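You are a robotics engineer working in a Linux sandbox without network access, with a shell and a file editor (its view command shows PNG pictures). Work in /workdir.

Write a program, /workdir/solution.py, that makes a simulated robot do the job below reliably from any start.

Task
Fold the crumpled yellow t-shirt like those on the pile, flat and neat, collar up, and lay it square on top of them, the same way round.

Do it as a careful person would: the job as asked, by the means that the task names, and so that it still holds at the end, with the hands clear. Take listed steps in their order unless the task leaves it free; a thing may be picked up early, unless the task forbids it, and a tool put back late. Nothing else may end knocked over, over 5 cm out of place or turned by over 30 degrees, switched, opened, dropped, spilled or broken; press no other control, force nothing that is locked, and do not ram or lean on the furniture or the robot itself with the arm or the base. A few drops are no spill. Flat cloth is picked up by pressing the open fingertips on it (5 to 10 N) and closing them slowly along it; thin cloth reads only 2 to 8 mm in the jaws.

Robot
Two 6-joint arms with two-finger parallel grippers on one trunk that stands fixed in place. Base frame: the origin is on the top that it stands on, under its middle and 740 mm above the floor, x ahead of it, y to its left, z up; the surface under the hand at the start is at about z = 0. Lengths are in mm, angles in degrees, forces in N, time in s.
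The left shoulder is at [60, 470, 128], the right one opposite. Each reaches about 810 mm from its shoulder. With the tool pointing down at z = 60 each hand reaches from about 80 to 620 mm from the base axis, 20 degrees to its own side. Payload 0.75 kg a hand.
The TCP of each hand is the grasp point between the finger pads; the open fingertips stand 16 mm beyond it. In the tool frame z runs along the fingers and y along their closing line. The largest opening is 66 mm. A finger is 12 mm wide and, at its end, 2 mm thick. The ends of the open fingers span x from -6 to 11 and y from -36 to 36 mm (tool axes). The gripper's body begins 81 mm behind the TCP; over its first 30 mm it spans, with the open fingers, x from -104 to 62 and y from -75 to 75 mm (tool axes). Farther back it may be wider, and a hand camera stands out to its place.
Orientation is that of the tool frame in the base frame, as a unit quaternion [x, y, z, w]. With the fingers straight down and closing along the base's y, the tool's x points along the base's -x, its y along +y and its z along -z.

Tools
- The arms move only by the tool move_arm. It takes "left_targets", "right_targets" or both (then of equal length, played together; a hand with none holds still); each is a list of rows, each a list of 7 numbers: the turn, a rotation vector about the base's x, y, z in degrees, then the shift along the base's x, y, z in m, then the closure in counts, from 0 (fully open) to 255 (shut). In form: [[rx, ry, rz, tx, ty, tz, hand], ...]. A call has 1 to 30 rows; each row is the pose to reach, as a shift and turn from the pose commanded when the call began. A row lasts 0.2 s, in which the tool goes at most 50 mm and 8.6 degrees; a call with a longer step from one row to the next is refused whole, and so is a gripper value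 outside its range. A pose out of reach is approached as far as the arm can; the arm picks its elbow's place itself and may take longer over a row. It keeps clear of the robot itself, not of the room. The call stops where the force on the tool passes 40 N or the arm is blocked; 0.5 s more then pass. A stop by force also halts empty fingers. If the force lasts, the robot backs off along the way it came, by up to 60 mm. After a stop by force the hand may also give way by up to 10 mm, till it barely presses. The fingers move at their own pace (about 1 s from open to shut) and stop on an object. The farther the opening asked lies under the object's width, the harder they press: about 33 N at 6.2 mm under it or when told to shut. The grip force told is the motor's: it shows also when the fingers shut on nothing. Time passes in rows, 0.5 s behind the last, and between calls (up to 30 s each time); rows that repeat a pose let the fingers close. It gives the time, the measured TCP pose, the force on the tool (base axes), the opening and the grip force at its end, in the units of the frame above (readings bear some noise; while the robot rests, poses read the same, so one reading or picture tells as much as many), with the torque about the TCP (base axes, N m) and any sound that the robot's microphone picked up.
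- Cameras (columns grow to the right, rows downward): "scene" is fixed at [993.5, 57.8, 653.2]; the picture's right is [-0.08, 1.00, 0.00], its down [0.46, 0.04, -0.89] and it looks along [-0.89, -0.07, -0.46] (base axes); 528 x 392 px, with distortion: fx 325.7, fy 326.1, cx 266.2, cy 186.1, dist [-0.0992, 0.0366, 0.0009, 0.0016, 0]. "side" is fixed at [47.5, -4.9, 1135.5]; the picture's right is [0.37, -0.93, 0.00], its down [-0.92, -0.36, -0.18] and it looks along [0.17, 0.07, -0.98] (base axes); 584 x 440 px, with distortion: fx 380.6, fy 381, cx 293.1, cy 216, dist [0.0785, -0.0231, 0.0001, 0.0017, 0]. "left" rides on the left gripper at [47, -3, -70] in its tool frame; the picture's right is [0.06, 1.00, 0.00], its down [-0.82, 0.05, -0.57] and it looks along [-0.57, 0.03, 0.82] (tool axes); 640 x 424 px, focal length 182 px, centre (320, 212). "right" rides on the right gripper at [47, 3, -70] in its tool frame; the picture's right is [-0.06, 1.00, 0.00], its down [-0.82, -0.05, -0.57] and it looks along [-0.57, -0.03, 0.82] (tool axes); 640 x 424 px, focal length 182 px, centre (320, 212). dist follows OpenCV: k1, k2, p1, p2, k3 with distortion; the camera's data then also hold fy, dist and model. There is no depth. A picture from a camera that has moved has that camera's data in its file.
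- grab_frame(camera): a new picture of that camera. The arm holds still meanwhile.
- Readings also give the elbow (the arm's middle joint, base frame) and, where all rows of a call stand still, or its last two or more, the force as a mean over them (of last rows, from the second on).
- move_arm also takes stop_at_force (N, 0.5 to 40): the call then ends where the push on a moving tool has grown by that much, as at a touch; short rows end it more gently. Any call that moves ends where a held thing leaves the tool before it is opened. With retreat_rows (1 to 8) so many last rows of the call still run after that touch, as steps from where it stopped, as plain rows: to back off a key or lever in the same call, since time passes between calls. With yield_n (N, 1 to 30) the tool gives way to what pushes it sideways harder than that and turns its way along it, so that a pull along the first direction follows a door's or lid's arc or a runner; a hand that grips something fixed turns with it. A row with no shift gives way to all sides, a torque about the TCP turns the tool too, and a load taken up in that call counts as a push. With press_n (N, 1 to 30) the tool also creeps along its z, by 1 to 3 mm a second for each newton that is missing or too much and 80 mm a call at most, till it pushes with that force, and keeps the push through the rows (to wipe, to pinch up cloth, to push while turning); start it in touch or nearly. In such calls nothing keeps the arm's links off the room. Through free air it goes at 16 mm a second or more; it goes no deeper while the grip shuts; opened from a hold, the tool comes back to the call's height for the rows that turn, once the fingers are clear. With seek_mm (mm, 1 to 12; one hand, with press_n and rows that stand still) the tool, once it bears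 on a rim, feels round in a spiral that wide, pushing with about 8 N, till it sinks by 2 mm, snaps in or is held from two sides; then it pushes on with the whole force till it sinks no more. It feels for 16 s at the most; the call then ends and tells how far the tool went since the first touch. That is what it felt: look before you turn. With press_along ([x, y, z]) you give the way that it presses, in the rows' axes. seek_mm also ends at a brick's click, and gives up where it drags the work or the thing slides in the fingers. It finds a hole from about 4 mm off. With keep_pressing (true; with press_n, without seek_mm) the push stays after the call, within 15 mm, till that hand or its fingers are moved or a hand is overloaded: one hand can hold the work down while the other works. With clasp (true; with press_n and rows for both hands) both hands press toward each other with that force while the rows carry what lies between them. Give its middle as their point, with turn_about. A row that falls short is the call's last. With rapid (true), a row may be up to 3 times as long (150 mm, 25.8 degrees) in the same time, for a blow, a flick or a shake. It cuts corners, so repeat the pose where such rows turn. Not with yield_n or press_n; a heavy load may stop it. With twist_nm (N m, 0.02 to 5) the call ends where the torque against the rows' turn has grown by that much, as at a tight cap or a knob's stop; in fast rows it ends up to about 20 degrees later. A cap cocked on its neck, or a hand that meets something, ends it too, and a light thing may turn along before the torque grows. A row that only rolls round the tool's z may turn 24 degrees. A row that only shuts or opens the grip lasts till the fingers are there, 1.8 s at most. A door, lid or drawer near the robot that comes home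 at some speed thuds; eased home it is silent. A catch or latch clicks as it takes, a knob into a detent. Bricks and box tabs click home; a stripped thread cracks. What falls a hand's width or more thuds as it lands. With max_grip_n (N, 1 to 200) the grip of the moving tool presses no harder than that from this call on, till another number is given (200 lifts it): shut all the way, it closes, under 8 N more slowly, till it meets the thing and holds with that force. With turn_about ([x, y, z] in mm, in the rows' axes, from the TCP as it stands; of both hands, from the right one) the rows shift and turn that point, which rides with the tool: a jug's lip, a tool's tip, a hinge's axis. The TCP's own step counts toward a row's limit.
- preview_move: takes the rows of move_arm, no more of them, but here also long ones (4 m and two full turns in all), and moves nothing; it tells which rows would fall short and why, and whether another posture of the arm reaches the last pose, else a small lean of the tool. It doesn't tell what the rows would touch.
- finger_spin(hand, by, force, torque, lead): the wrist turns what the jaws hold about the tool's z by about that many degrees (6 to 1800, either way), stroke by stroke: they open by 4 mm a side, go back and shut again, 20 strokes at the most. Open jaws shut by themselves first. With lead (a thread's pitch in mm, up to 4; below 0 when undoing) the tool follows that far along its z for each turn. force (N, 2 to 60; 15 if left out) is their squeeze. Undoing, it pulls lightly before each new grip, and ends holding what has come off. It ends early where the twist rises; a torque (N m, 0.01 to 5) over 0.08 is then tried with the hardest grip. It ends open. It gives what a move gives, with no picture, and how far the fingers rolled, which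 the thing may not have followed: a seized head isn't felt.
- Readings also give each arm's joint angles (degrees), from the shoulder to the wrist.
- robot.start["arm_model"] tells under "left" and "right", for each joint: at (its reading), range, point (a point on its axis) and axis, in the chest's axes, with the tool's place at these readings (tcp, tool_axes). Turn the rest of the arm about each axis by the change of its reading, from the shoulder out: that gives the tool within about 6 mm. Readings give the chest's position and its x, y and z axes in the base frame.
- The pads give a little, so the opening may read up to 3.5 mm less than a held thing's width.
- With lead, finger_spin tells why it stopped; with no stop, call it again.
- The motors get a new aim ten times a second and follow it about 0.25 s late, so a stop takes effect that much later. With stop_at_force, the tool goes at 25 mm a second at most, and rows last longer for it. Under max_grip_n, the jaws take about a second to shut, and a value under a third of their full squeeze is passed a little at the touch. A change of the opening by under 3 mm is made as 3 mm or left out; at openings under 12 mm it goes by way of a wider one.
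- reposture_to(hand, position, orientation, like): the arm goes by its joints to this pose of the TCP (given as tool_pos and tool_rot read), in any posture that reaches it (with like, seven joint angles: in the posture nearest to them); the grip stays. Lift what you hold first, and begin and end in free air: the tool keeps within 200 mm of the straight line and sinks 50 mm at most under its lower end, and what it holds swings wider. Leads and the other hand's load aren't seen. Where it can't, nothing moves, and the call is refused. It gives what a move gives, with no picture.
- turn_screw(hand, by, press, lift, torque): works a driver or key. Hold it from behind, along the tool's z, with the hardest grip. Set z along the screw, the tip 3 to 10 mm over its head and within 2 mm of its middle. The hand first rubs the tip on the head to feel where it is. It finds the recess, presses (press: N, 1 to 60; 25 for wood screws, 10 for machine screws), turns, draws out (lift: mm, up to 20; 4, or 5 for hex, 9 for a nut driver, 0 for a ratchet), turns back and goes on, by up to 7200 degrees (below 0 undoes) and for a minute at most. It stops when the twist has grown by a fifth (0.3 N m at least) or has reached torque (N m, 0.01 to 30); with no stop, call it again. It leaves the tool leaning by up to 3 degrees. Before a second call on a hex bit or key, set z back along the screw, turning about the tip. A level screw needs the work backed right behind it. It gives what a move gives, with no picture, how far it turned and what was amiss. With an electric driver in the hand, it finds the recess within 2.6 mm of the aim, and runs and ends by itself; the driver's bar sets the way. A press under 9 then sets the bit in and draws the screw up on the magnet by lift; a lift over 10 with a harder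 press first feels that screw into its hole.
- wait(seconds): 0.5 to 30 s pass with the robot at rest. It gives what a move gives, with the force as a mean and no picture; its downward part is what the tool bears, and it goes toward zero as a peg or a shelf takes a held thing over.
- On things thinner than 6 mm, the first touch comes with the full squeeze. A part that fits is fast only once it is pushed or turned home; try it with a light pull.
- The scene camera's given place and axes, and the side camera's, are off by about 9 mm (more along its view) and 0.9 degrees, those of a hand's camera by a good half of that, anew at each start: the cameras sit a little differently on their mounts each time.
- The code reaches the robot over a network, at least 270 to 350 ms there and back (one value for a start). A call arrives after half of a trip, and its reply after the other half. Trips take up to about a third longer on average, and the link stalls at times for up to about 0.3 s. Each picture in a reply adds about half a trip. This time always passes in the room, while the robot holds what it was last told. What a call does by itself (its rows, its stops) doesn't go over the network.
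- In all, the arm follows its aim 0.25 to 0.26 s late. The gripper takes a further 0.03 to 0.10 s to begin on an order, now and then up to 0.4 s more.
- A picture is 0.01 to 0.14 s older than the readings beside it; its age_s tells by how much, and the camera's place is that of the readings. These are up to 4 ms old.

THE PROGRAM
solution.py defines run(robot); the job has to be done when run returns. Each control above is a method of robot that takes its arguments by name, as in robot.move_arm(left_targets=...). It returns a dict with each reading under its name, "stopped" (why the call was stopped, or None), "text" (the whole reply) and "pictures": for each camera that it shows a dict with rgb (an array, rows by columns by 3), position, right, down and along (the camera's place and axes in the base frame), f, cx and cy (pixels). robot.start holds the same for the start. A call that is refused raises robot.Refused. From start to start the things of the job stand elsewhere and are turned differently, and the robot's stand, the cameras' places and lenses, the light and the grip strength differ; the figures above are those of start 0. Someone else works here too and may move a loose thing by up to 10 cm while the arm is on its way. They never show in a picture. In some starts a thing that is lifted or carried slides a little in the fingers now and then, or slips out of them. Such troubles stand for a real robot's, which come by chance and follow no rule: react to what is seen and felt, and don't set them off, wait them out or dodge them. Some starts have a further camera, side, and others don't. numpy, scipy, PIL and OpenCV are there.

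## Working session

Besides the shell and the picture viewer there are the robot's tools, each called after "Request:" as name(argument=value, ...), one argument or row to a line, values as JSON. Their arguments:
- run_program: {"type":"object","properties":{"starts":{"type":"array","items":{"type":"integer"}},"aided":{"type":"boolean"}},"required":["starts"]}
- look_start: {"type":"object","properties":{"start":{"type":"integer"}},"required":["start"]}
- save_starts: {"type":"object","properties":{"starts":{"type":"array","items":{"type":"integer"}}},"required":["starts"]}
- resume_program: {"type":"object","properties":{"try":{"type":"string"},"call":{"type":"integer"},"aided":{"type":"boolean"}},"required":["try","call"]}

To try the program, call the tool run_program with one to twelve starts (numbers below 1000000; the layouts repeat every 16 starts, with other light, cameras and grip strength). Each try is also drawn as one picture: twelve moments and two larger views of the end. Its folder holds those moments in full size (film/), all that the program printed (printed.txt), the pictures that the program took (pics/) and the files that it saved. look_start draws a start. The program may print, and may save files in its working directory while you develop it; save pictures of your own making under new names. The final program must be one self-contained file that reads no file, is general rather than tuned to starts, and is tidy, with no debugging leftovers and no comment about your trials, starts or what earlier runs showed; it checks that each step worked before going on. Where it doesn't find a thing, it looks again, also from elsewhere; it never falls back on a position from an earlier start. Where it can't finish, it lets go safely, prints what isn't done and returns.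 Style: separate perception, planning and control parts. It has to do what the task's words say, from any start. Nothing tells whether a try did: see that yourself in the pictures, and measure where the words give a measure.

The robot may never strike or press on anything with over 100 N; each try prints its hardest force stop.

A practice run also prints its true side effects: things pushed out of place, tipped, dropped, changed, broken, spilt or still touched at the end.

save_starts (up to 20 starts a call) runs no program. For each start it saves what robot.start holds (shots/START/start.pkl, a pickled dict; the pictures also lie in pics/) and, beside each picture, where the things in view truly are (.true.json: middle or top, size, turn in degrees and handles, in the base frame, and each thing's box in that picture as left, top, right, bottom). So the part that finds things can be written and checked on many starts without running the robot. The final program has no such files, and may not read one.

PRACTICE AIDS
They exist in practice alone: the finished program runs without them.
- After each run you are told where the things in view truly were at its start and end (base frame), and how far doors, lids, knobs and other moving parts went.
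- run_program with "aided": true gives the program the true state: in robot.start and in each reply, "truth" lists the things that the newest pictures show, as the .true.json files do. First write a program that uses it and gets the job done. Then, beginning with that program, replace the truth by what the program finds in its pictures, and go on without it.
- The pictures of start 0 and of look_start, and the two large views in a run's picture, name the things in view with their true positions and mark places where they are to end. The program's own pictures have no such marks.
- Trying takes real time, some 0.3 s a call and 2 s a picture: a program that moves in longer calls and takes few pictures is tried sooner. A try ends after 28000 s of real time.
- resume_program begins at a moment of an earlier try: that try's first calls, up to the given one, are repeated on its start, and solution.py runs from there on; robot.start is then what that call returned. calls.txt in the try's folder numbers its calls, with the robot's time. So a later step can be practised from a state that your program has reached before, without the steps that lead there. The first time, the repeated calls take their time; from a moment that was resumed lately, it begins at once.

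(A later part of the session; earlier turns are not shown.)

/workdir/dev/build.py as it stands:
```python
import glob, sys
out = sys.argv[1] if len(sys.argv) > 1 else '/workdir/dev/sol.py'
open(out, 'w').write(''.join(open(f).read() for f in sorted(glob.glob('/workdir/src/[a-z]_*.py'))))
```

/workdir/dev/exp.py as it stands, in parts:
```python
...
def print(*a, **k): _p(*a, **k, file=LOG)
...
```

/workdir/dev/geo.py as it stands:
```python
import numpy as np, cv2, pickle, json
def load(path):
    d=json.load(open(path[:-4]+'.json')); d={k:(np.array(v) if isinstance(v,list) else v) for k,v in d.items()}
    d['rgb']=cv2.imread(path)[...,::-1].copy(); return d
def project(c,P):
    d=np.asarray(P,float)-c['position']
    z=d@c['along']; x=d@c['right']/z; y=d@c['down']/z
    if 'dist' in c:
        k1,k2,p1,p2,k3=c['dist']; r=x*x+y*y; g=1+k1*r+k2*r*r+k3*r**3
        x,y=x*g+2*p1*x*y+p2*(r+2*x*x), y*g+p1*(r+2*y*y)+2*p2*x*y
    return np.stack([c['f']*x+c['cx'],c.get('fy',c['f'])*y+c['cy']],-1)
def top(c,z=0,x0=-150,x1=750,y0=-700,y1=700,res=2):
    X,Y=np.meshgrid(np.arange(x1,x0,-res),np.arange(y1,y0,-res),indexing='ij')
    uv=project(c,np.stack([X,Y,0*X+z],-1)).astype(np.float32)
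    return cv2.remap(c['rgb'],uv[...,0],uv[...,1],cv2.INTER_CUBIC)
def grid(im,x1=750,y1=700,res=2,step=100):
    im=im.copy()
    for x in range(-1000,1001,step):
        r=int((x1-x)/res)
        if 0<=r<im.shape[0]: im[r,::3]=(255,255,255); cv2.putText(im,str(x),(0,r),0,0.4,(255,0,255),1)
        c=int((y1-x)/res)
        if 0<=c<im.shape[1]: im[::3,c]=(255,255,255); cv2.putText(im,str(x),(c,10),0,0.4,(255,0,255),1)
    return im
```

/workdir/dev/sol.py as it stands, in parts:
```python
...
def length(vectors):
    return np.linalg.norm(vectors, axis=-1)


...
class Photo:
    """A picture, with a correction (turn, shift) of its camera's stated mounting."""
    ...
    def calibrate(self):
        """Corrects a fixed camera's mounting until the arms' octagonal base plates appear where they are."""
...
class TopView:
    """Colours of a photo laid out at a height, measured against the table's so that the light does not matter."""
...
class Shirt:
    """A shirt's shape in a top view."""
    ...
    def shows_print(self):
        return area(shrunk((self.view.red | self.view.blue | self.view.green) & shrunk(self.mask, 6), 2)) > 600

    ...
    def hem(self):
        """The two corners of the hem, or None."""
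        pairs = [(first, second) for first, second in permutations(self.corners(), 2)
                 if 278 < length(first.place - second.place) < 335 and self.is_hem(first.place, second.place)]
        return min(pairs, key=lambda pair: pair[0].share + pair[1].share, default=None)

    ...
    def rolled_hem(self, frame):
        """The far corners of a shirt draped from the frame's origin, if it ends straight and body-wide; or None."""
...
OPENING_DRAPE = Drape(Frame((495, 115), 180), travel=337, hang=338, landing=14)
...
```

View /workdir/view/a.png

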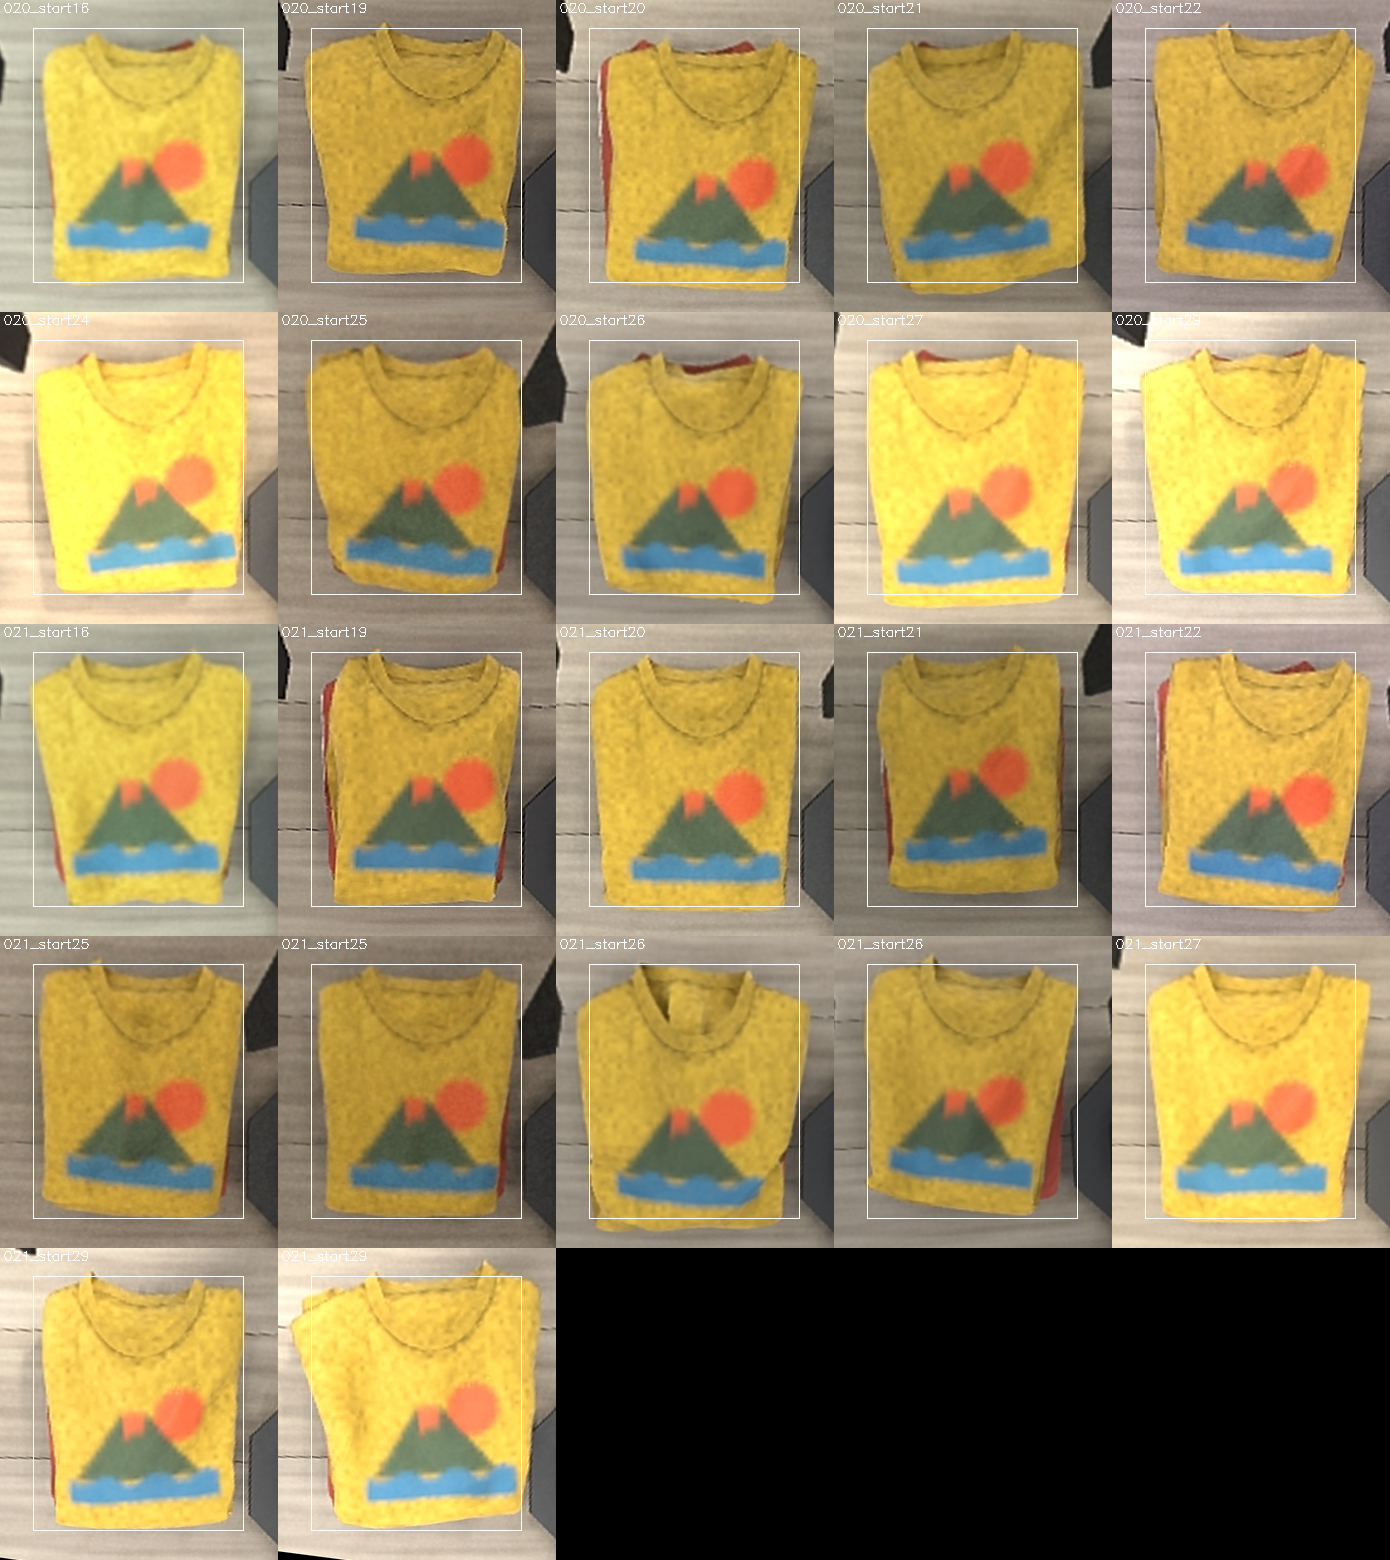

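```bash
cd /workdir; python3 - <<'E'
import glob,re,collections
for d in sorted(glob.glob('runs/0[12][0-9]_start*/log.txt')):
    L=open(d).read()
    w=[(m[1],float(m[2])) for m in re.finditer(r'\| ([lr]) \[[^|]*? w([-\d.]+)',L)]
    low=[f'{h}{x}' for h,x in w if x<1.5]
    if low: print(d[5:-8],' '.join(low))
E
cat dev/ed.py; cat dev/mock.py | head -80
```

```text
011_start16 r0.0 r0.0 l1.4 l1.4 l1.4 l1.4 l1.4
011_start18 l1.4 l1.2 l1.0 l1.0 l1.0
013_start22 l1.4 l1.4 l1.4 l1.4
014_start22 l1.4 l1.4 l1.4
014_start25 r1.1 r1.1 r1.1
015_start17 l0.0 l0.8 l0.8 l0.8 r0.0 l0.8
015_start20 l0.0
015_start21 l1.2 l1.2 l1.2
015_start22 l1.4 l1.4 l1.4 l1.4
015_start25 l0.0 l0.0
016_start22 l1.4 l1.4
016_start25 r1.4 r1.4 r1.4
017_start18 l1.4 l1.4
017_start22 l1.4 l1.4 l1.4 r1.4 l1.4 r1.2
018_start16 l0.0 r0.0 l0.0 r0.0 r0.0 r0.0 r0.0 r0.0
019_start20 r1.4 r1.4
019_start22 l1.4 l1.4 l1.4
020_start22 l1.4 l1.4 r1.2 l1.4 r1.2
020_start29 r1.4
021_start16 r1.4 r1.4 r1.4
021_start22 l1.4 l1.4 l1.4 l1.4 r1.4
021_start23 l1.1 l1.1 l1.1 l1.1 l1.1 l1.1 l1.1 l1.1 l1.1 l1.1
021_start25 l0.3
021_start26 l0.2
021_start27 l0.8 l0.6
021_start29 l0.0 l0.0 r0.0 l0.0
def sub(f,a,b):
    f='/workdir/'+f; s=open(f).read(); assert s.count(a)==1,(f,a,s.count(a)); open(f,'w').write(s.replace(a,b))
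"""Mock robot on the local cloth model."""
import sys, os, pickle, json, time, numpy as np, cv2
sys.path.insert(0, '/workdir/dev')
from scipy.spatial.transform import Rotation as R
import cloth, geo, ctl
H = ('left', 'right')
def box(c, M, half):
    s = np.array([[i, j, k] for i in (-1, 1) for j in (-1, 1) for k in (-1, 1)])*half
    v = c + s@M.T
    return v[[[0,1,3],[0,3,2],[4,5,7],[4,7,6],[0,1,5],[0,5,4],[2,3,7],[2,7,6],[0,2,6],[0,6,4],[1,3,7],[1,7,5]]]
def link(a, b, w):
    z = (b-a)/np.linalg.norm(b-a); x = np.cross(z, [0.01, 0.02, 1]); x /= np.linalg.norm(x)
    return box((a+b)/2, np.c_[x, np.cross(z, x), z], [w, w, np.linalg.norm(b-a)/2])
class Mock:
    class Refused(Exception): pass
    def __init__(s, start, seed=0, flat=None, slip=0, true_camera=None, **kw):
        s.rng = np.random.default_rng(seed); s.c = cloth.Cloth(**kw); s.t = 0; s.slip = slip; s.calls = 0
        st = pickle.load(open(f'/workdir/shots/{start}/start.pkl', 'rb')); s.cams = st['pictures']; s.bg = {}; s.true = {}
        y = [t for t in json.load(open(f'/workdir/shots/{start}/pics/000_side.true.json'))['things'] if 'yellow' in t['name']][0]
        for k in ('side', 'scene'):
            c = s.cams[k]; m = np.zeros(c['rgb'].shape[:2], np.uint8); a = np.linspace(0, 6.28, 30)
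            hsv = cv2.cvtColor(c['rgb'], cv2.COLOR_RGB2HSV_FULL)
            cv2.fillConvexPoly(m, cv2.convexHull(np.vstack([geo.project(c, np.c_[y['centre'][0]+145*np.cos(a), y['centre'][1]+145*np.sin(a), 0*a+z]) for z in (0, 60)]).astype(np.int32)), 1)
            q = ((hsv[..., 1] > 100) & (hsv[..., 0] > 22) & (hsv[..., 0] < 45) & (m > 0)).astype(np.uint8); m[:] = 0
            if q.any(): cv2.fillConvexPoly(m, cv2.convexHull(cv2.findNonZero(q)), 1)
            s.bg[k] = cv2.inpaint(c['rgb'], cv2.dilate(m, np.ones((9, 9))), 5, cv2.INPAINT_TELEA)
            s.true[k] = true_camera(c) if true_camera else c
        s.cp = {h: np.array(st[h+'_tool_pos']) for h in H}; s.cr = {h: R.from_quat(st[h+'_tool_rot']) for h in H}
        s.p = dict(s.cp); s.r = dict(s.cr); s.cw = {h: 66. for h in H}; s.w = dict(s.cw); s.hold = {h: None for h in H}; s.F = {h: 0 for h in H}
        s.err = {h: np.r_[s.rng.normal(0, 2.5, 2), 0] for h in H}; s.tex = cloth.texture(); s.quiet = 0; s.frames = []
        c = s.c; a = s.rng.uniform(0, 360)
        if flat is not None:
            x, yy, a, up = flat; uv = (c.uv-(0, 200))*(1 if up else -1, 1)
            c.X[:] = R.from_euler('z', a-90, degrees=True).apply(np.c_[uv, 0*uv[:, 0]+1.5])+(x, yy, 0)
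        else:
            c.X[:] = R.from_euler('z', a, degrees=True).apply(np.c_[(c.uv-(0, 200))*(s.rng.choice([-1, 1]), 1), 0*c.uv[:, 0]+1.5])+(330, 150, 0)
            k = [s.rng.integers(len(c.X))]; p = c.X[k].copy(); top = np.array([[330, 150, 480]]); c.P[5] = 6
            for i in range(90): c.step(k, p+(top-p)*min(1, i/60))
            for i in range(70): c.step(k, top-[20*np.sin(i/6), 20*np.cos(i/9)-20, 400*i/70])
            for i in range(40): c.step()
            c.P[5] = 3; c.X[:, :2] += np.array(y['centre'][:2])+(40, 0)-c.X[:, :2].mean(0); c.V[:] = 0
        s.start = {**st, **s.reply(), 'pictures': {k: s.picture(k) for k in ('side', 'scene')}}
    def truth(s):
        k = s.c.X[s.c.keys].round().tolist()
        return [dict(name='yellow t-shirt', own_corners=k[:4], neck=k[4], lies_open=0, top_z=round(s.c.X[:, 2].max()))]
    def reply(s, stopped=None):
        d = dict(stopped=stopped, text='', t=round(s.t, 1), pictures={}, truth=s.truth())
        for h in H:
            d.update({h+'_tool_pos': s.p[h].round(1).tolist(), h+'_tool_rot': s.r[h].as_quat().tolist(), h+'_wrist_force': [0, 0, round(s.F[h], 1)], h+'_gripper_width': round(s.w[h], 1), h+'_finger_force': 25*(s.cw[h] < 1)})
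        return d
    def support(s, p):
        P = s.c.P; return P[14] if P[10] < p[0] < P[11] and P[12] < p[1] < P[13] else 0
    def tick(s):
        s.t += 0.02; idx = []; tg = []; X = s.c.X; near = False; lost = None
        for h in H:
            s.p[h] = s.p[h]+(s.cp[h]-s.p[h])*0.13; s.r[h] = R.from_rotvec((s.cr[h]*s.r[h].inv()).as_rotvec()*0.13)*s.r[h]
            M = s.r[h].as_matrix(); tip = s.p[h]+16*M[:, 2]; low = tip[2]+min(11*M[2, 0], -6*M[2, 0])-abs(M[2, 1])*s.w[h]/2; fl = s.support(tip)
            loc = (X-s.p[h]-s.err[h])@M; G = s.hold[h]
            under = (np.hypot(*(X[:, :2]-tip[:2]).T) < 14) & (X[:, 2] < fl+30)
            fl += 0 if G or s.cw[h] < 1 else min(under.sum(), 6)*1.
            s.F[h] = max(0, fl-(s.cp[h][2]-s.p[h][2]+low))*2 if low < fl+0.5 else 0
            if low < fl: s.p[h] = s.p[h]+(0, 0, fl-low)
            w0 = s.w[h]; s.w[h] += np.clip(s.cw[h]-w0, -1.4, 1.4)
            if G is None and s.cw[h] < w0-0.5 and w0 > 15 and low < fl+4:
                k = np.nonzero((abs(loc[:, 0]-2.5) < 13) & (abs(loc[:, 1]) < w0/2+4) & (loc[:, 2] > -25))[0]
                if len(k) and w0 > 15: G = s.hold[h] = dict(k=k, loc=loc[k], w0=w0, wmin=min(2+len(k)*0.5, 12), share=1.)
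            if G and s.cw[h] > G['w0']*G['share']+4 and s.w[h] > G['wmin']+5: G = s.hold[h] = None
            if G and s.slip and s.w[h] < G['wmin']+1 and low > 80 and s.rng.random() < s.slip*0.02: G = s.hold[h] = None; lost = h
            if G:
                s.w[h] = max(s.w[h], G['wmin']); f = G['share'] = min(G['share'], s.w[h]/G['w0']); q = G['loc'].copy(); g = np.sqrt(1-f*f)
                up = np.maximum(G['w0']/2-abs(q[:, 1]), 0); lay = 16-q[:, 2]
                q[:, 1] = q[:, 1]*f+np.sign(q[:, 1])*g*(1+0.5*(lay-lay.min())); q[:, 2] -= up*g*0.9
                idx += list(G['k']); tg += list(s.p[h]+s.err[h]+q@M.T)
        if idx or s.quiet < 25:
            s.c.step(np.array(idx, int), np.array(tg)); s.quiet = 0 if idx else s.quiet+1 if np.percentile(abs(s.c.V), 97)/s.c.P[0] < 12 else 0
            if s.quiet == 25: s.c.V[:] = 0
        return lost
    def run_for(s, T):
        for _ in range(round(T/0.02)): s.tick()
    def move_arm(s, left_targets=None, right_targets=None, rapid=False, **kw):
```

```bash
cd /workdir; sed -n '/FORCED/,$p' runs/021_start23/log.txt | cut -c1-230 | head -120
```

```text
FORCED held
SETBACK in stack : forced
SETBACK in fold_and_stack : forced
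  #59 t=140.2 real=101 cpu=0.3 | l [326. 141.  72.] F[ 1. -3.  2.] w5.5 | r [316.  57.  72.] F[0. 2. 2.] w5.9  
  #60 t=141.7 real=25 cpu=0.0 | l [325. 147. 116.] F[ 0. -1. -4.] w34.4 | r [315.  55. 107.] F[ 0.  2. -4.] w34.0  
  #61 t=144.5 real=12 cpu=0.1 | l [302. 538. 232.] F[-0. -0. -3.] w65.9 | r [ 300. -542.  233.] F[-1.  0. -4.] w65.5  
  #62 pic [[296, 106, 1], [297, 57, 1], [310, 133, 7], [335, 72, 4]] [327.0, 80.0, 3.0] 0.16 92.0 corners [[358, 170], [249, 170], [243, 18], [365, -1]] red [[135.0, -251.0, 52.0]]
LOOK spread area 230
  #63 t=147.7 real=7 cpu=0.2 | l [263. 169.  42.] F[ 0. -0.  3.] w30.3  
  #64 t=154.5 real=110 cpu=0.0 | l [260. 168.  22.] F[-0. -1.  0.] w1.1  
PINCH left [262. 167.] (8, 30, 3, 0.7, 1.0, 10, {'left': 0, 'right': 0}) dev 0 lean [0. 0.] held 1.1 at [259. 170.   6.]
  #65 t=158.3 real=18 cpu=0.1 | l [366.  -1. 575.] F[-3.  2. -4.] w1.1  
  #66 t=163.3 real=7 cpu=0.1 | l [332. 537.  45.] F[1. 0. 2.] w1.1  
  #67 pic [[298, 104, 1], [296, 56, 1], [311, 132, 8], [335, 72, 4]] [327.0, 80.0, 3.0] 0.17 91.0 corners [[365, -1], [358, 170], [248, 161], [242, 16]] red [[135.0, -251.0, 52.0]]
LOOK take_both_ends area 236
  #68 t=167.1 real=6 cpu=0.3 | r [364.  16.  40.] F[1. 1. 2.] w34.0  
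  #69 t=169.8 real=30 cpu=0.0 | r [359.  14.  21.] F[-4. -5. -1.] w3.3  
PINCH right [364.  14.] (12, 34, 3, 0.7, 0.6, 10, {'left': 0, 'right': 0}) dev -10 lean [0. 0.] held 3.3 at [360.  11.   5.]
  #70 t=172.4 real=42 cpu=0.1 | l [157. 355. 412.] F[ 0. -0. -4.] w1.1 | r [ 160. -120.  405.] F[1. 6. 4.] w3.3  
  #71 t=175.8 real=47 cpu=0.2 | l [491. 355.  28.] F[-7.  2.  2.] w1.1 | r [ 491. -123.   32.] F[0. 1. 1.] w3.3  
  #72 pic [[242, -16, 2], [191, -129, 2], [397, -128, 12], [268, -138, 1]] [478.0, -115.0, 11.0] 0.28 52.0 corners [[494, -67], [148, -75], [139, -120], [508, -121]] red [[135.0, -251.0, 52.0]]
LOOK open_out area 376
  #73 t=178.1 real=23 cpu=0.2 | r [ 496. -126.   84.] F[-9. -7. -2.] w34.0  
  #74 t=180.5 real=8 cpu=0.1 | r [ 149. -104.   43.] F[0. 1. 2.] w34.0  
  #75 t=187.4 real=71 cpu=0.0 | r [ 148. -108.   23.] F[ 1. -0.  0.] w4.4  
PINCH right [ 146. -103.] (12, 34, 3, 0.7, 0.6, 10, {'left': 0, 'right': 0}) dev 10 lean [0. 0.] held 4.4 at [ 145. -109.    7.]
  #76 t=190.3 real=37 cpu=0.1 | l [160. 356. 410.] F[-0.  1. -3.] w1.1 | r [ 162. -120.  405.] F[ 0.  1. -4.] w4.4  
  #77 t=193.7 real=49 cpu=0.1 | l [492. 357.  29.] F[-6.  2.  0.] w1.1 | r [ 492. -123.   30.] F[-2. -1.  2.] w4.4  
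  #78 pic [[377, -195, 2], [476, -146, 2], [203, -116, 17], [129, -129, 1]] [276.0, -51.0, 3.0] 0.3 64.0 corners [[506, -104], [173, -37], [109, -128], [509, -138]] red [[135.0, -251.0, 52.0]]
LOOK open_out area 410
  #79 t=196.0 real=26 cpu=0.2 | r [ 496. -127.   80.] F[-8. -6. -2.] w34.4  
  #80 t=198.5 real=7 cpu=0.1 | r [ 131. -129.   41.] F[0. 2. 5.] w34.0  
  #81 t=200.8 real=36 cpu=0.0 | r [ 127. -134.   24.] F[ 0.  0. -4.] w3.0  
PINCH right [ 126. -129.] (12, 34, 3, 0.7, 0.6, 10, {'left': 0, 'right': 0}) dev 10 lean [0. 0.] held 3.0 at [ 125. -135.    8.]
  #82 t=203.8 real=42 cpu=0.2 | l [158. 355. 410.] F[ 0.  1. -2.] w1.1 | r [ 160. -118.  404.] F[2. 7. 6.] w3.0  
  #83 t=207.3 real=50 cpu=0.2 | l [492. 356.  28.] F[-6.  2.  2.] w1.1 | r [ 490. -123.   32.] F[-2. -2.  1.] w3.0  
  #84 pic [[223, -168, 61], [336, -116, 1], [135, -147, 1], [497, -129, 14]] [267.0, -73.0, 41.0] 0.29 68.0 corners [[496, -99], [192, -12], [110, -149], [492, -141]] red [[134.0, -258.0, 52.0]]
LOOK open_out area 421
  #85 t=209.8 real=28 cpu=0.3 | r [ 495. -127.   83.] F[-9. -8. -2.] w34.0  
  #86 t=212.5 real=16 cpu=0.1 | r [ 126. -142.   57.] F[-1. -2.  3.] w34.0 stopped in row 7 (right hand): the force on the tool passed its limit at 40 N (the readings are from after the stop); the commanded pose is now the measure
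SETBACK in move : stopped in row 7 (right hand): the force on the tool passed its limit at 40 N (the readings are from after the stop); the commanded pose is now the measured one
SETBACK in pinch : stopped in row 7 (right hand): the force on the tool passed its limit at 40 N (the readings are from after the stop); the commanded pose is now the measured one
SETBACK in fold_and_stack : stopped in row 7 (right hand): the force on the tool passed its limit at 40 N (the readings are from after the stop); the commanded pose is now the measured one
  #87 t=214.9 real=12 cpu=0.1 | r [ 300. -536.  235.] F[-2.  1. -2.] w65.9  
  #88 t=219.6 real=7 cpu=0.2 | l [321.  99.  72.] F[ 1. -0.  3.] w1.1  
  #89 t=221.5 real=2 cpu=0.0 | l [319. 101. 109.] F[ 0. -1. -3.] w34.0  
  #90 t=223.8 real=4 cpu=0.1 | l [300. 542. 236.] F[-4. -1. -3.] w65.9 | r [ 302. -537.  236.] F[-2.  1. -2.] w65.9  
  #91 pic [[223, -170, 60], [336, -116, 2], [135, -147, 1], [506, -126, 12]] [265.0, -73.0, 42.0] 0.3 66.0 corners [[521, -100], [191, -12], [109, -149], [513, -136]] red [[136.0, -263.0, 52.0]]
LOOK spread area 440
  #92 t=227.6 real=9 cpu=0.3 | l [204. -17.  40.] F[ 0. -1.  2.] w30.3  
  #93 t=234.4 real=108 cpu=0.0 | l [204. -15.  23.] F[-2.  4.  1.] w3.3  
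PINCH left [204. -16.] (8, 30, 3, 0.7, 1.0, 10, {'left': 0, 'right': 0}) dev 0 lean [0. 0.] held 3.3 at [203. -13.   7.]
  #94 t=237.5 real=48 cpu=0.1 | l [367.   2. 578.] F[-5.  7. -8.] w3.3  
  #95 t=242.5 real=64 cpu=0.1 | l [330. 538.  49.] F[1. 0. 2.] w3.3  
  #96 pic [[323, 70, 13], [300, 217, 3], [342, 416, 1], [388, 276, 6]] [391.0, 494.0, 12.0] 0.39 43.0 corners [[323, 70], [440, 466], [318, 540], [296, 86]] red [[136.0, -263.0, 52.0]]
LOOK take_both_ends area 589
  #97 t=246.4 real=48 cpu=0.3 | r [323.  86.  39.] F[0. 2. 2.] w34.4  
  #98 t=253.3 real=84 cpu=0.0 | r [323.  79.  15.] F[ 2.  3. -0.] w4.8  
PINCH right [323.  85.] (12, 34, 3, 0.7, 0.6, 10, {'left': 0, 'right': 0}) dev -5 lean [-0. 12.] held 4.8 at [323.  80.  -3.]
  #99 t=255.9 real=35 cpu=0.1 | l [155. 349. 409.] F[-1. -1. -5.] w3.3 | r [ 160. -106.  402.] F[ 0.  0. -3.] w4.8  
  #100 t=259.4 real=42 cpu=0.1 | l [490. 346.  29.] F[-6.  1.  2.] w3.3 | r [ 491. -111.   30.] F[1. 1. 3.] w4.4  
  #101 pic [[480, -125, 24], [280, 20, 2], [368, 354, 8], [344, 118, 8]] [491.0, 306.0, 1.0] 0.54 30.0 corners [[524, 336], [358, 357], [269, 23], [502, -113]] red [[136.0, -263.0, 52.0]]
LOOK open_out area 781
  #102 t=262.1 real=31 cpu=0.2 | l [490. 347.  73.] F[ 1. -0. -4.] w34.4  
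  #103 t=264.1 real=24 cpu=0.1 | l [365. 344.  45.] F[1. 0. 3.] w34.4  
  #104 t=266.8 real=30 cpu=0.0 | l [362. 344.  28.] F[ 0.  0. -4.] w3.0  
PINCH left [366. 344.] (12, 34, 3, 0.7, 0.6, 10, {'left': 0, 'right': 0}) dev 5 lean [0. 0.] held 3.0 at [360. 345.  12.]
  #105 t=269.6 real=33 cpu=0.2 | l [159. 354. 411.] F[ 0. -1. -4.] w3.0 | r [ 160. -117.  402.] F[-0. -0. -4.] w4.4  
  #106 t=273.0 real=40 cpu=0.1 | l [489. 355.  29.] F[-6.  0.  1.] w3.0 | r [ 492. -120.   32.] F[ 1. -0.  2.] w4.4  
  #107 pic [[481, -135, 25], [318, 70, 6], [485, 357, 18], [242, 23, 8]] [350.0, 257.0, 2.0] 0.58 31.0 corners [[504, -124], [511, 357], [374, 307], [234, 14]] red [[136.0, -263.0, 52.0]]
LOOK open_out area 830
  #108 t=275.4 real=21 cpu=0.2 | r [ 497. -124.   82.] F[-10.  -7.  -2.] w33.7  
  #109 t=277.5 real=22 cpu=0.1 | r [249.  19.  40.] F[1. 0. 2.] w33.7  
  #110 t=284.3 real=50 cpu=0.0 | r [253.  16.  19.] F[-2. -4. -3.] w4.4  
PINCH right [249.  20.] (12, 34, 3, 0.7, 0.6, 10, {'left': 0, 'right': 0}) dev 5 lean [0. 0.] held 4.4 at [251.  15.   3.]
  #111 t=287.1 real=28 cpu=0.1 | l [161. 321. 410.] F[-0.  0. -4.] w3.0 | r [162. -89. 399.] F[ 1.  1. -2.] w4.4  
  #112 t=290.8 real=30 cpu=0.2 | l [488. 323.  32.] F[-6.  2.  1.] w3.0 | r [491. -92.  26.] F[-8. -8.  1.] w4.4  
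  #113 pic [[181, -39, 8], [212, 264, 2], [484, 326, 22], [489, -93, 21]] [411.0, 139.0, 6.0] 0.68 37.0 corners [[512, 321], [206, 274], [181, -39], [499, -97]] red [[136.0, -263.0, 52.0]]
LOOK open_out area 1020
  #114 t=293.0 real=16 cpu=0.2 | l [491. 324.  74.] F[ 2. -0. -4.] w34.0 | r [492. -93.  64.] F[ 1.  1. -4.] w34.4  
  #115 t=295.4 real=7 cpu=0.2 | l [221. 263.  44.] F[-0. -2.  3.] w34.0 | r [196. -20.  41.] F[0. 1. 2.] w34.4  
  #116 t=302.8 real=56 cpu=0.0 | l [220. 263.  30.] F[ 0. -2. -5.] w2.2 | r [196. -26.  18.] F[ 1.  2. -3.] w4.1  
PINCH left [222. 262.] (0, 34, 5, 0.7, 0.2, 6, {'left': 0, 'right': 0}) dev -20 lean [0. 0.] held 2.2 at [218. 264.  14.]
PINCH right [196. -23.] (0, 34, 5, 0.7, 0.2, 6, {'left': 0, 'right': 0}) dev 30 lean [0. 0.] held 4.1 at [194. -27.   2.]
  #117 t=306.4 real=30 cpu=0.2 | l [495. 274. 478.] F[ 8. -3.  7.] w2.2 | r [550.  -5. 466.] F[-9. -7. -6.] w4.1  
  #118 t=311.3 real=34 cpu=0.2 | l [ 77. 178.  32.] F[-0. -1.  2.] w1.9 | r [138. -89.  22.] F[0. 5. 0.] w4.1  
  #119 t=313.6 real=14 cpu=0.0 | l [ 77. 182.  76.] F[-0. -0. -3.] w34.0 | r [136. -94.  68.] F[ 0.  1. -4.] w34.0  
  #120 t=316.0 real=2 cpu=0.1 | l [299. 537. 234.] F[-2.  0. -4.] w65.9 | r [ 300. -536.  234.] F[-3. -0. -3.] w65.9  
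  #121 pic [[125, -106, 2], [63, 182, 2], [387, 268, 1], [432, -51, 9]] [503.0, 143.0, 2.0] 0.92 33.0 corners [[486, -60], [408, 304], [61, 188], [125, -106]] red [[136.0, -263.0, 52.0]]
LOOK spread area 1389
  #122 t=319.9 real=3 cpu=0.3 | l [130. -95.  42.] F[ 0. -1.  2.] w29.6  
  #123 t=326.7 real=37 cpu=0.0 | l [130. -95.  22.] F[-1.  7. -2.] w4.1  
PINCH left [133. -96.] (8, 30, 3, 0.7, 1.0, 10, {'left': 0, 'right': 0}) dev 5 lean [0. 0.] held 4.1 at [131. -93.   6.]
  #124 t=329.9 real=22 cpu=0.1 | l [367.  -7. 567.] F[-1. -1. -2.] w3.7  
  #125 t=334.9 real=37 cpu=0.1 | l [329. 539.  48.] F[ 1. -0.  2.] w3.7  
  #126 pic [[338, 533, 34], [371, 296, 18], [240, 81, 6], [433, 281, 9]] [385.0, 172.0, 19.0] 0.42 45.0 corners [[326, 561], [297, 558], [207, 90], [379, 135]] red [[136.0, -263.0, 52.0]]
LOOK take_both_ends area 610
  #127 t=338.6 real=27 cpu=0.2 | r [248.  93.  37.] F[ -5. -13.  -2.] w34.4  
  #128 t=345.4 real=61 cpu=0.0 | r [244.  92.  22.] F[-2. -8. -0.] w3.3  
PINCH right [246.  91.] (12, 34, 3, 0.7, 0.6, 10, {'left': 0, 'right': 0}) dev -5 lean [-1.  4.] held 3.3 at [245.  90.   5.]
ERROR in fold_and_stack Traceback (most recent call last):
  File "/workdir/dev/spy.py", line 10, in g
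    try: r = f(*a, **k)
             ~^^^^^^^^^
  File "/workdir/dev/sol.py", line 1080, in fold_and_stack
    shirt, frame = self.spread()
                   ~~~~~~~~~~~^^
  File "/workdir/dev/sol.py", line 1109, in spread
    self.drape_by_hem(hem or self.open_out(shirt), drape)
                             ~~~~~~~~~~~~~^^^^^^^
  File "/workdir/dev/sol.py", line 1125, in open_out
    self.drape(OPENING_DRAPE, min(self.hands.span() + 5, 480))
    ~~~~~~~~~~^^^^^^^^^^^^^^^^^^^^^^^^^^^^^^^^^^^^^^^^^^^^^^^^
  File "/workdir/dev/spy.py", line 32, in g
    def g(*a, **k): do(*a, **k); return f(*a, **k)
                    ~~^^^^^^^^^
  File "/workdir/dev/spy.py", line 36, in check
    if R[0].t > seconds: raise RuntimeError('out of time')
                         ^^^^^^^^^^^^^^^^^^^^^^^^^^^^^^^^^
RuntimeError: out of time
```

```bash
cd /workdir; cat > dev/topen.py <<'E'
import sys, glob, re, json; sys.path.insert(0,'/workdir/dev')
import geo, sol, numpy as np, cv2
from sol import *
np.set_printoptions(precision=0, suppress=True, linewidth=220)
num=lambda s:np.array([float(x) for x in re.findall(r'-?\d+\.?\d*',s)])
def looks(d):
    S=sorted(glob.glob(d+'/pics/*_side.png'))[1:]; p0=Photo(geo.load(S[0])); p0.calibrate(); i=-1; hold={}
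    for l in open(d+'/log.txt'):
        for m in re.finditer(r'\| ([lr]) \[([^\]]*)\]',l): hold[m[1]]=num(m[2])[:2]
        m=re.match(r'  #(\d+) pic (\[\[.*?\]\]) (\[.*?\]) ([\d.]+)',l)
        if m: i+=1; n=m[1]; own=num(m[2]).reshape(4,3)[:,:2]; neck=num(m[3])[:2]; op=float(m[4])
        if l.startswith('LOOK'):
            def get(i=i):
                p=Photo(geo.load(S[i])); p.correction=p0.correction; return Shirt(TopView(p,4.),'yellow')
            yield l.split()[1],n,get,own,neck,op,dict(hold)
if __name__=='__main__':
  for d in sorted(sum([glob.glob(f'/workdir/runs/{r}_start*') for r in sys.argv[1:]],[])):
    for who,n,get,own,neck,op,hold in looks(d):
        if who!='open_out': continue
        names=['H1','H2','S1','S2']; held=[names[np.argmin(length(own-hold[h]))]+'(%d)'%length(own-hold[h]).min() for h in 'lr']
        if held[0][0]==held[1][0]=='S' and int(n)<20: continue
        s=get(); hem=s.hem(); r=None
        try: r=s.rolled_hem(OPENING_DRAPE.frame)
        except Setback: pass
        err=lambda hem: hem and [int(length(own[:2]-c.place).min()) for c in hem]
        print(d[-11:],n,*held,'span %d'%length(hold['l']-hold['r']),'hemlen %d'%length(own[0]-own[1]),op,'hem',err(hem),'rolled',err(r),'print',s.shows_print())
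E
python3 dev/build.py; python3 dev/topen.py 019 020 021
```

```text
019_start21 17 S2(15) H2(18) span 472 hemlen 275 0.62 hem None rolled None print False
019_start21 23 S2(17) S1(8) span 447 hemlen 295 0.69 hem [9, 5] rolled [10, 9] print False
019_start27 17 S2(5) H2(4) span 478 hemlen 294 0.61 hem None rolled None print False
019_start27 23 S2(6) S1(6) span 447 hemlen 316 0.69 hem [2, 4] rolled [2, 4] print False
019_start29 17 S2(4) H2(110) span 429 hemlen 243 0.5 hem None rolled None print False
019_start29 23 S2(3) S1(5) span 468 hemlen 221 0.34 hem None rolled None print False
019_start29 29 S2(3) H1(8) span 338 hemlen 257 0.83 hem None rolled None print False
019_start29 35 S2(1) H2(10) span 476 hemlen 233 0.68 hem None rolled None print False
020_start21 17 S2(16) H2(12) span 475 hemlen 295 0.64 hem None rolled None print False
020_start21 23 S2(15) S1(8) span 455 hemlen 317 0.72 hem [4, 4] rolled [4, 3] print False
020_start24 17 S2(5) H2(7) span 460 hemlen 259 0.61 hem None rolled None print False
020_start24 23 S2(4) S1(10) span 443 hemlen 297 0.73 hem [5, 10] rolled [4, 9] print False
020_start27 23 S2(7) H2(2) span 479 hemlen 275 0.57 hem None rolled None print False
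020_start27 29 S2(7) S1(9) span 440 hemlen 286 0.71 hem [6, 8] rolled [6, 8] print False
020_start29 23 S2(2) H2(7) span 476 hemlen 302 0.56 hem None rolled None print False
020_start29 29 S2(2) S1(12) span 445 hemlen 311 0.7 hem [1, 2] rolled [1, 2] print False
021_start16 53 H1(32) S1(7) span 422 hemlen 171 0.7 hem None rolled None print False
021_start16 59 S2(8) S1(6) span 456 hemlen 299 0.73 hem [3, 4] rolled [3, 6] print False
021_start18 57 H1(28) S1(116) span 424 hemlen 198 0.54 hem None rolled None print False
021_start18 63 H2(5) S1(100) span 362 hemlen 284 0.81 hem [381, 61] rolled None print False
021_start18 99 H2(78) S2(67) span 434 hemlen 124 0.52 hem [79, 84] rolled None print True
021_start19 71 S1(5) S2(11) span 471 hemlen 307 0.85 hem [3, 3] rolled [3, 2] print False
021_start19 89 H1(18) S1(5) span 469 hemlen 237 0.69 hem None rolled None print False
021_start19 95 S2(5) S1(5) span 456 hemlen 319 0.75 hem [5, 3] rolled [4, 7] print False
021_start20 53 H1(21) S1(8) span 447 hemlen 203 0.7 hem None rolled None print False
021_start20 59 S2(8) S1(7) span 453 hemlen 307 0.72 hem [3, 4] rolled [2, 5] print False
021_start21 73 S1(2) S2(20) span 459 hemlen 318 0.8 hem [2, 4] rolled [2, 5] print False
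021_start21 91 H1(1) S1(19) span 450 hemlen 234 0.53 hem None rolled None print False
021_start21 97 S2(9) S1(10) span 407 hemlen 323 0.71 hem [5, 2] rolled [4, 4] print False
021_start22 53 H1(36) S1(11) span 437 hemlen 193 0.67 hem None rolled None print False
021_start22 59 S2(7) S1(12) span 453 hemlen 301 0.71 hem [3, 2] rolled [5, 2] print False
021_start23 72 H1(446) S1(94) span 478 hemlen 123 0.28 hem None rolled None print True
021_start23 78 H2(503) H2(28) span 480 hemlen 110 0.3 hem None rolled None print False
021_start23 84 S2(485) S2(9) span 479 hemlen 124 0.29 hem None rolled None print False
021_start23 101 S1(122) H1(17) span 457 hemlen 247 0.54 hem None rolled None print False
021_start23 107 S1(4) H1(18) span 475 hemlen 261 0.58 hem None rolled None print True
021_start23 113 S1(5) S2(2) span 415 hemlen 304 0.68 hem [9, 5] rolled [10, 4] print False
021_start24 17 S2(7) H2(131) span 425 hemlen 263 0.51 hem None rolled None print False
021_start24 23 S2(6) H1(14) span 329 hemlen 224 0.76 hem None rolled None print False
021_start24 29 S2(5) H2(18) span 462 hemlen 210 0.68 hem None rolled None print False
021_start24 35 S2(4) S1(11) span 459 hemlen 288 0.71 hem [7, 5] rolled [7, 6] print False
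021_start24 96 S1(6) H1(12) span 460 hemlen 138 0.69 hem None rolled None print True
021_start24 102 S1(6) S2(11) span 458 hemlen 308 0.73 hem [5, 5] rolled [3, 1] print False
021_start24 120 H1(17) S1(10) span 450 hemlen 212 0.61 hem None rolled None print False
021_start24 126 S2(8) S1(11) span 449 hemlen 305 0.71 hem [4, 5] rolled [3, 5] print False
021_start25 82 S2(158) H2(7) span 435 hemlen 295 0.53 hem [3, 18] rolled None print True
021_start26 96 S2(161) H2(34) span 435 hemlen 172 0.48 hem None rolled None print True
021_start26 102 S2(10) H2(33) span 433 hemlen 218 0.48 hem None rolled None print False
021_start26 108 S2(10) S1(7) span 385 hemlen 311 0.64 hem None rolled [21, 2] print False
021_start27 88 S2(145) H2(13) span 436 hemlen 251 0.51 hem None rolled None print True
021_start27 94 S2(150) H1(8) span 367 hemlen 220 0.71 hem None rolled None print False
021_start27 100 S2(145) H2(13) span 436 hemlen 118 0.41 hem None rolled None print False
021_start27 106 S2(116) H1(28) span 369 hemlen 84 0.36 hem None rolled None print False
021_start27 120 S1(203) H1(11) span 423 hemlen 28 0.42 hem None rolled None print False
021_start27 126 S2(1) H2(9) span 305 hemlen 39 0.42 hem [51, 321] rolled None print False
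021_start29 103 H1(13) S1(65) span 450 hemlen 279 0.5 hem None rolled None print False
021_start29 109 S2(8) S1(63) span 372 hemlen 299 0.61 hem [7, 8] rolled [7, 7] print True
```

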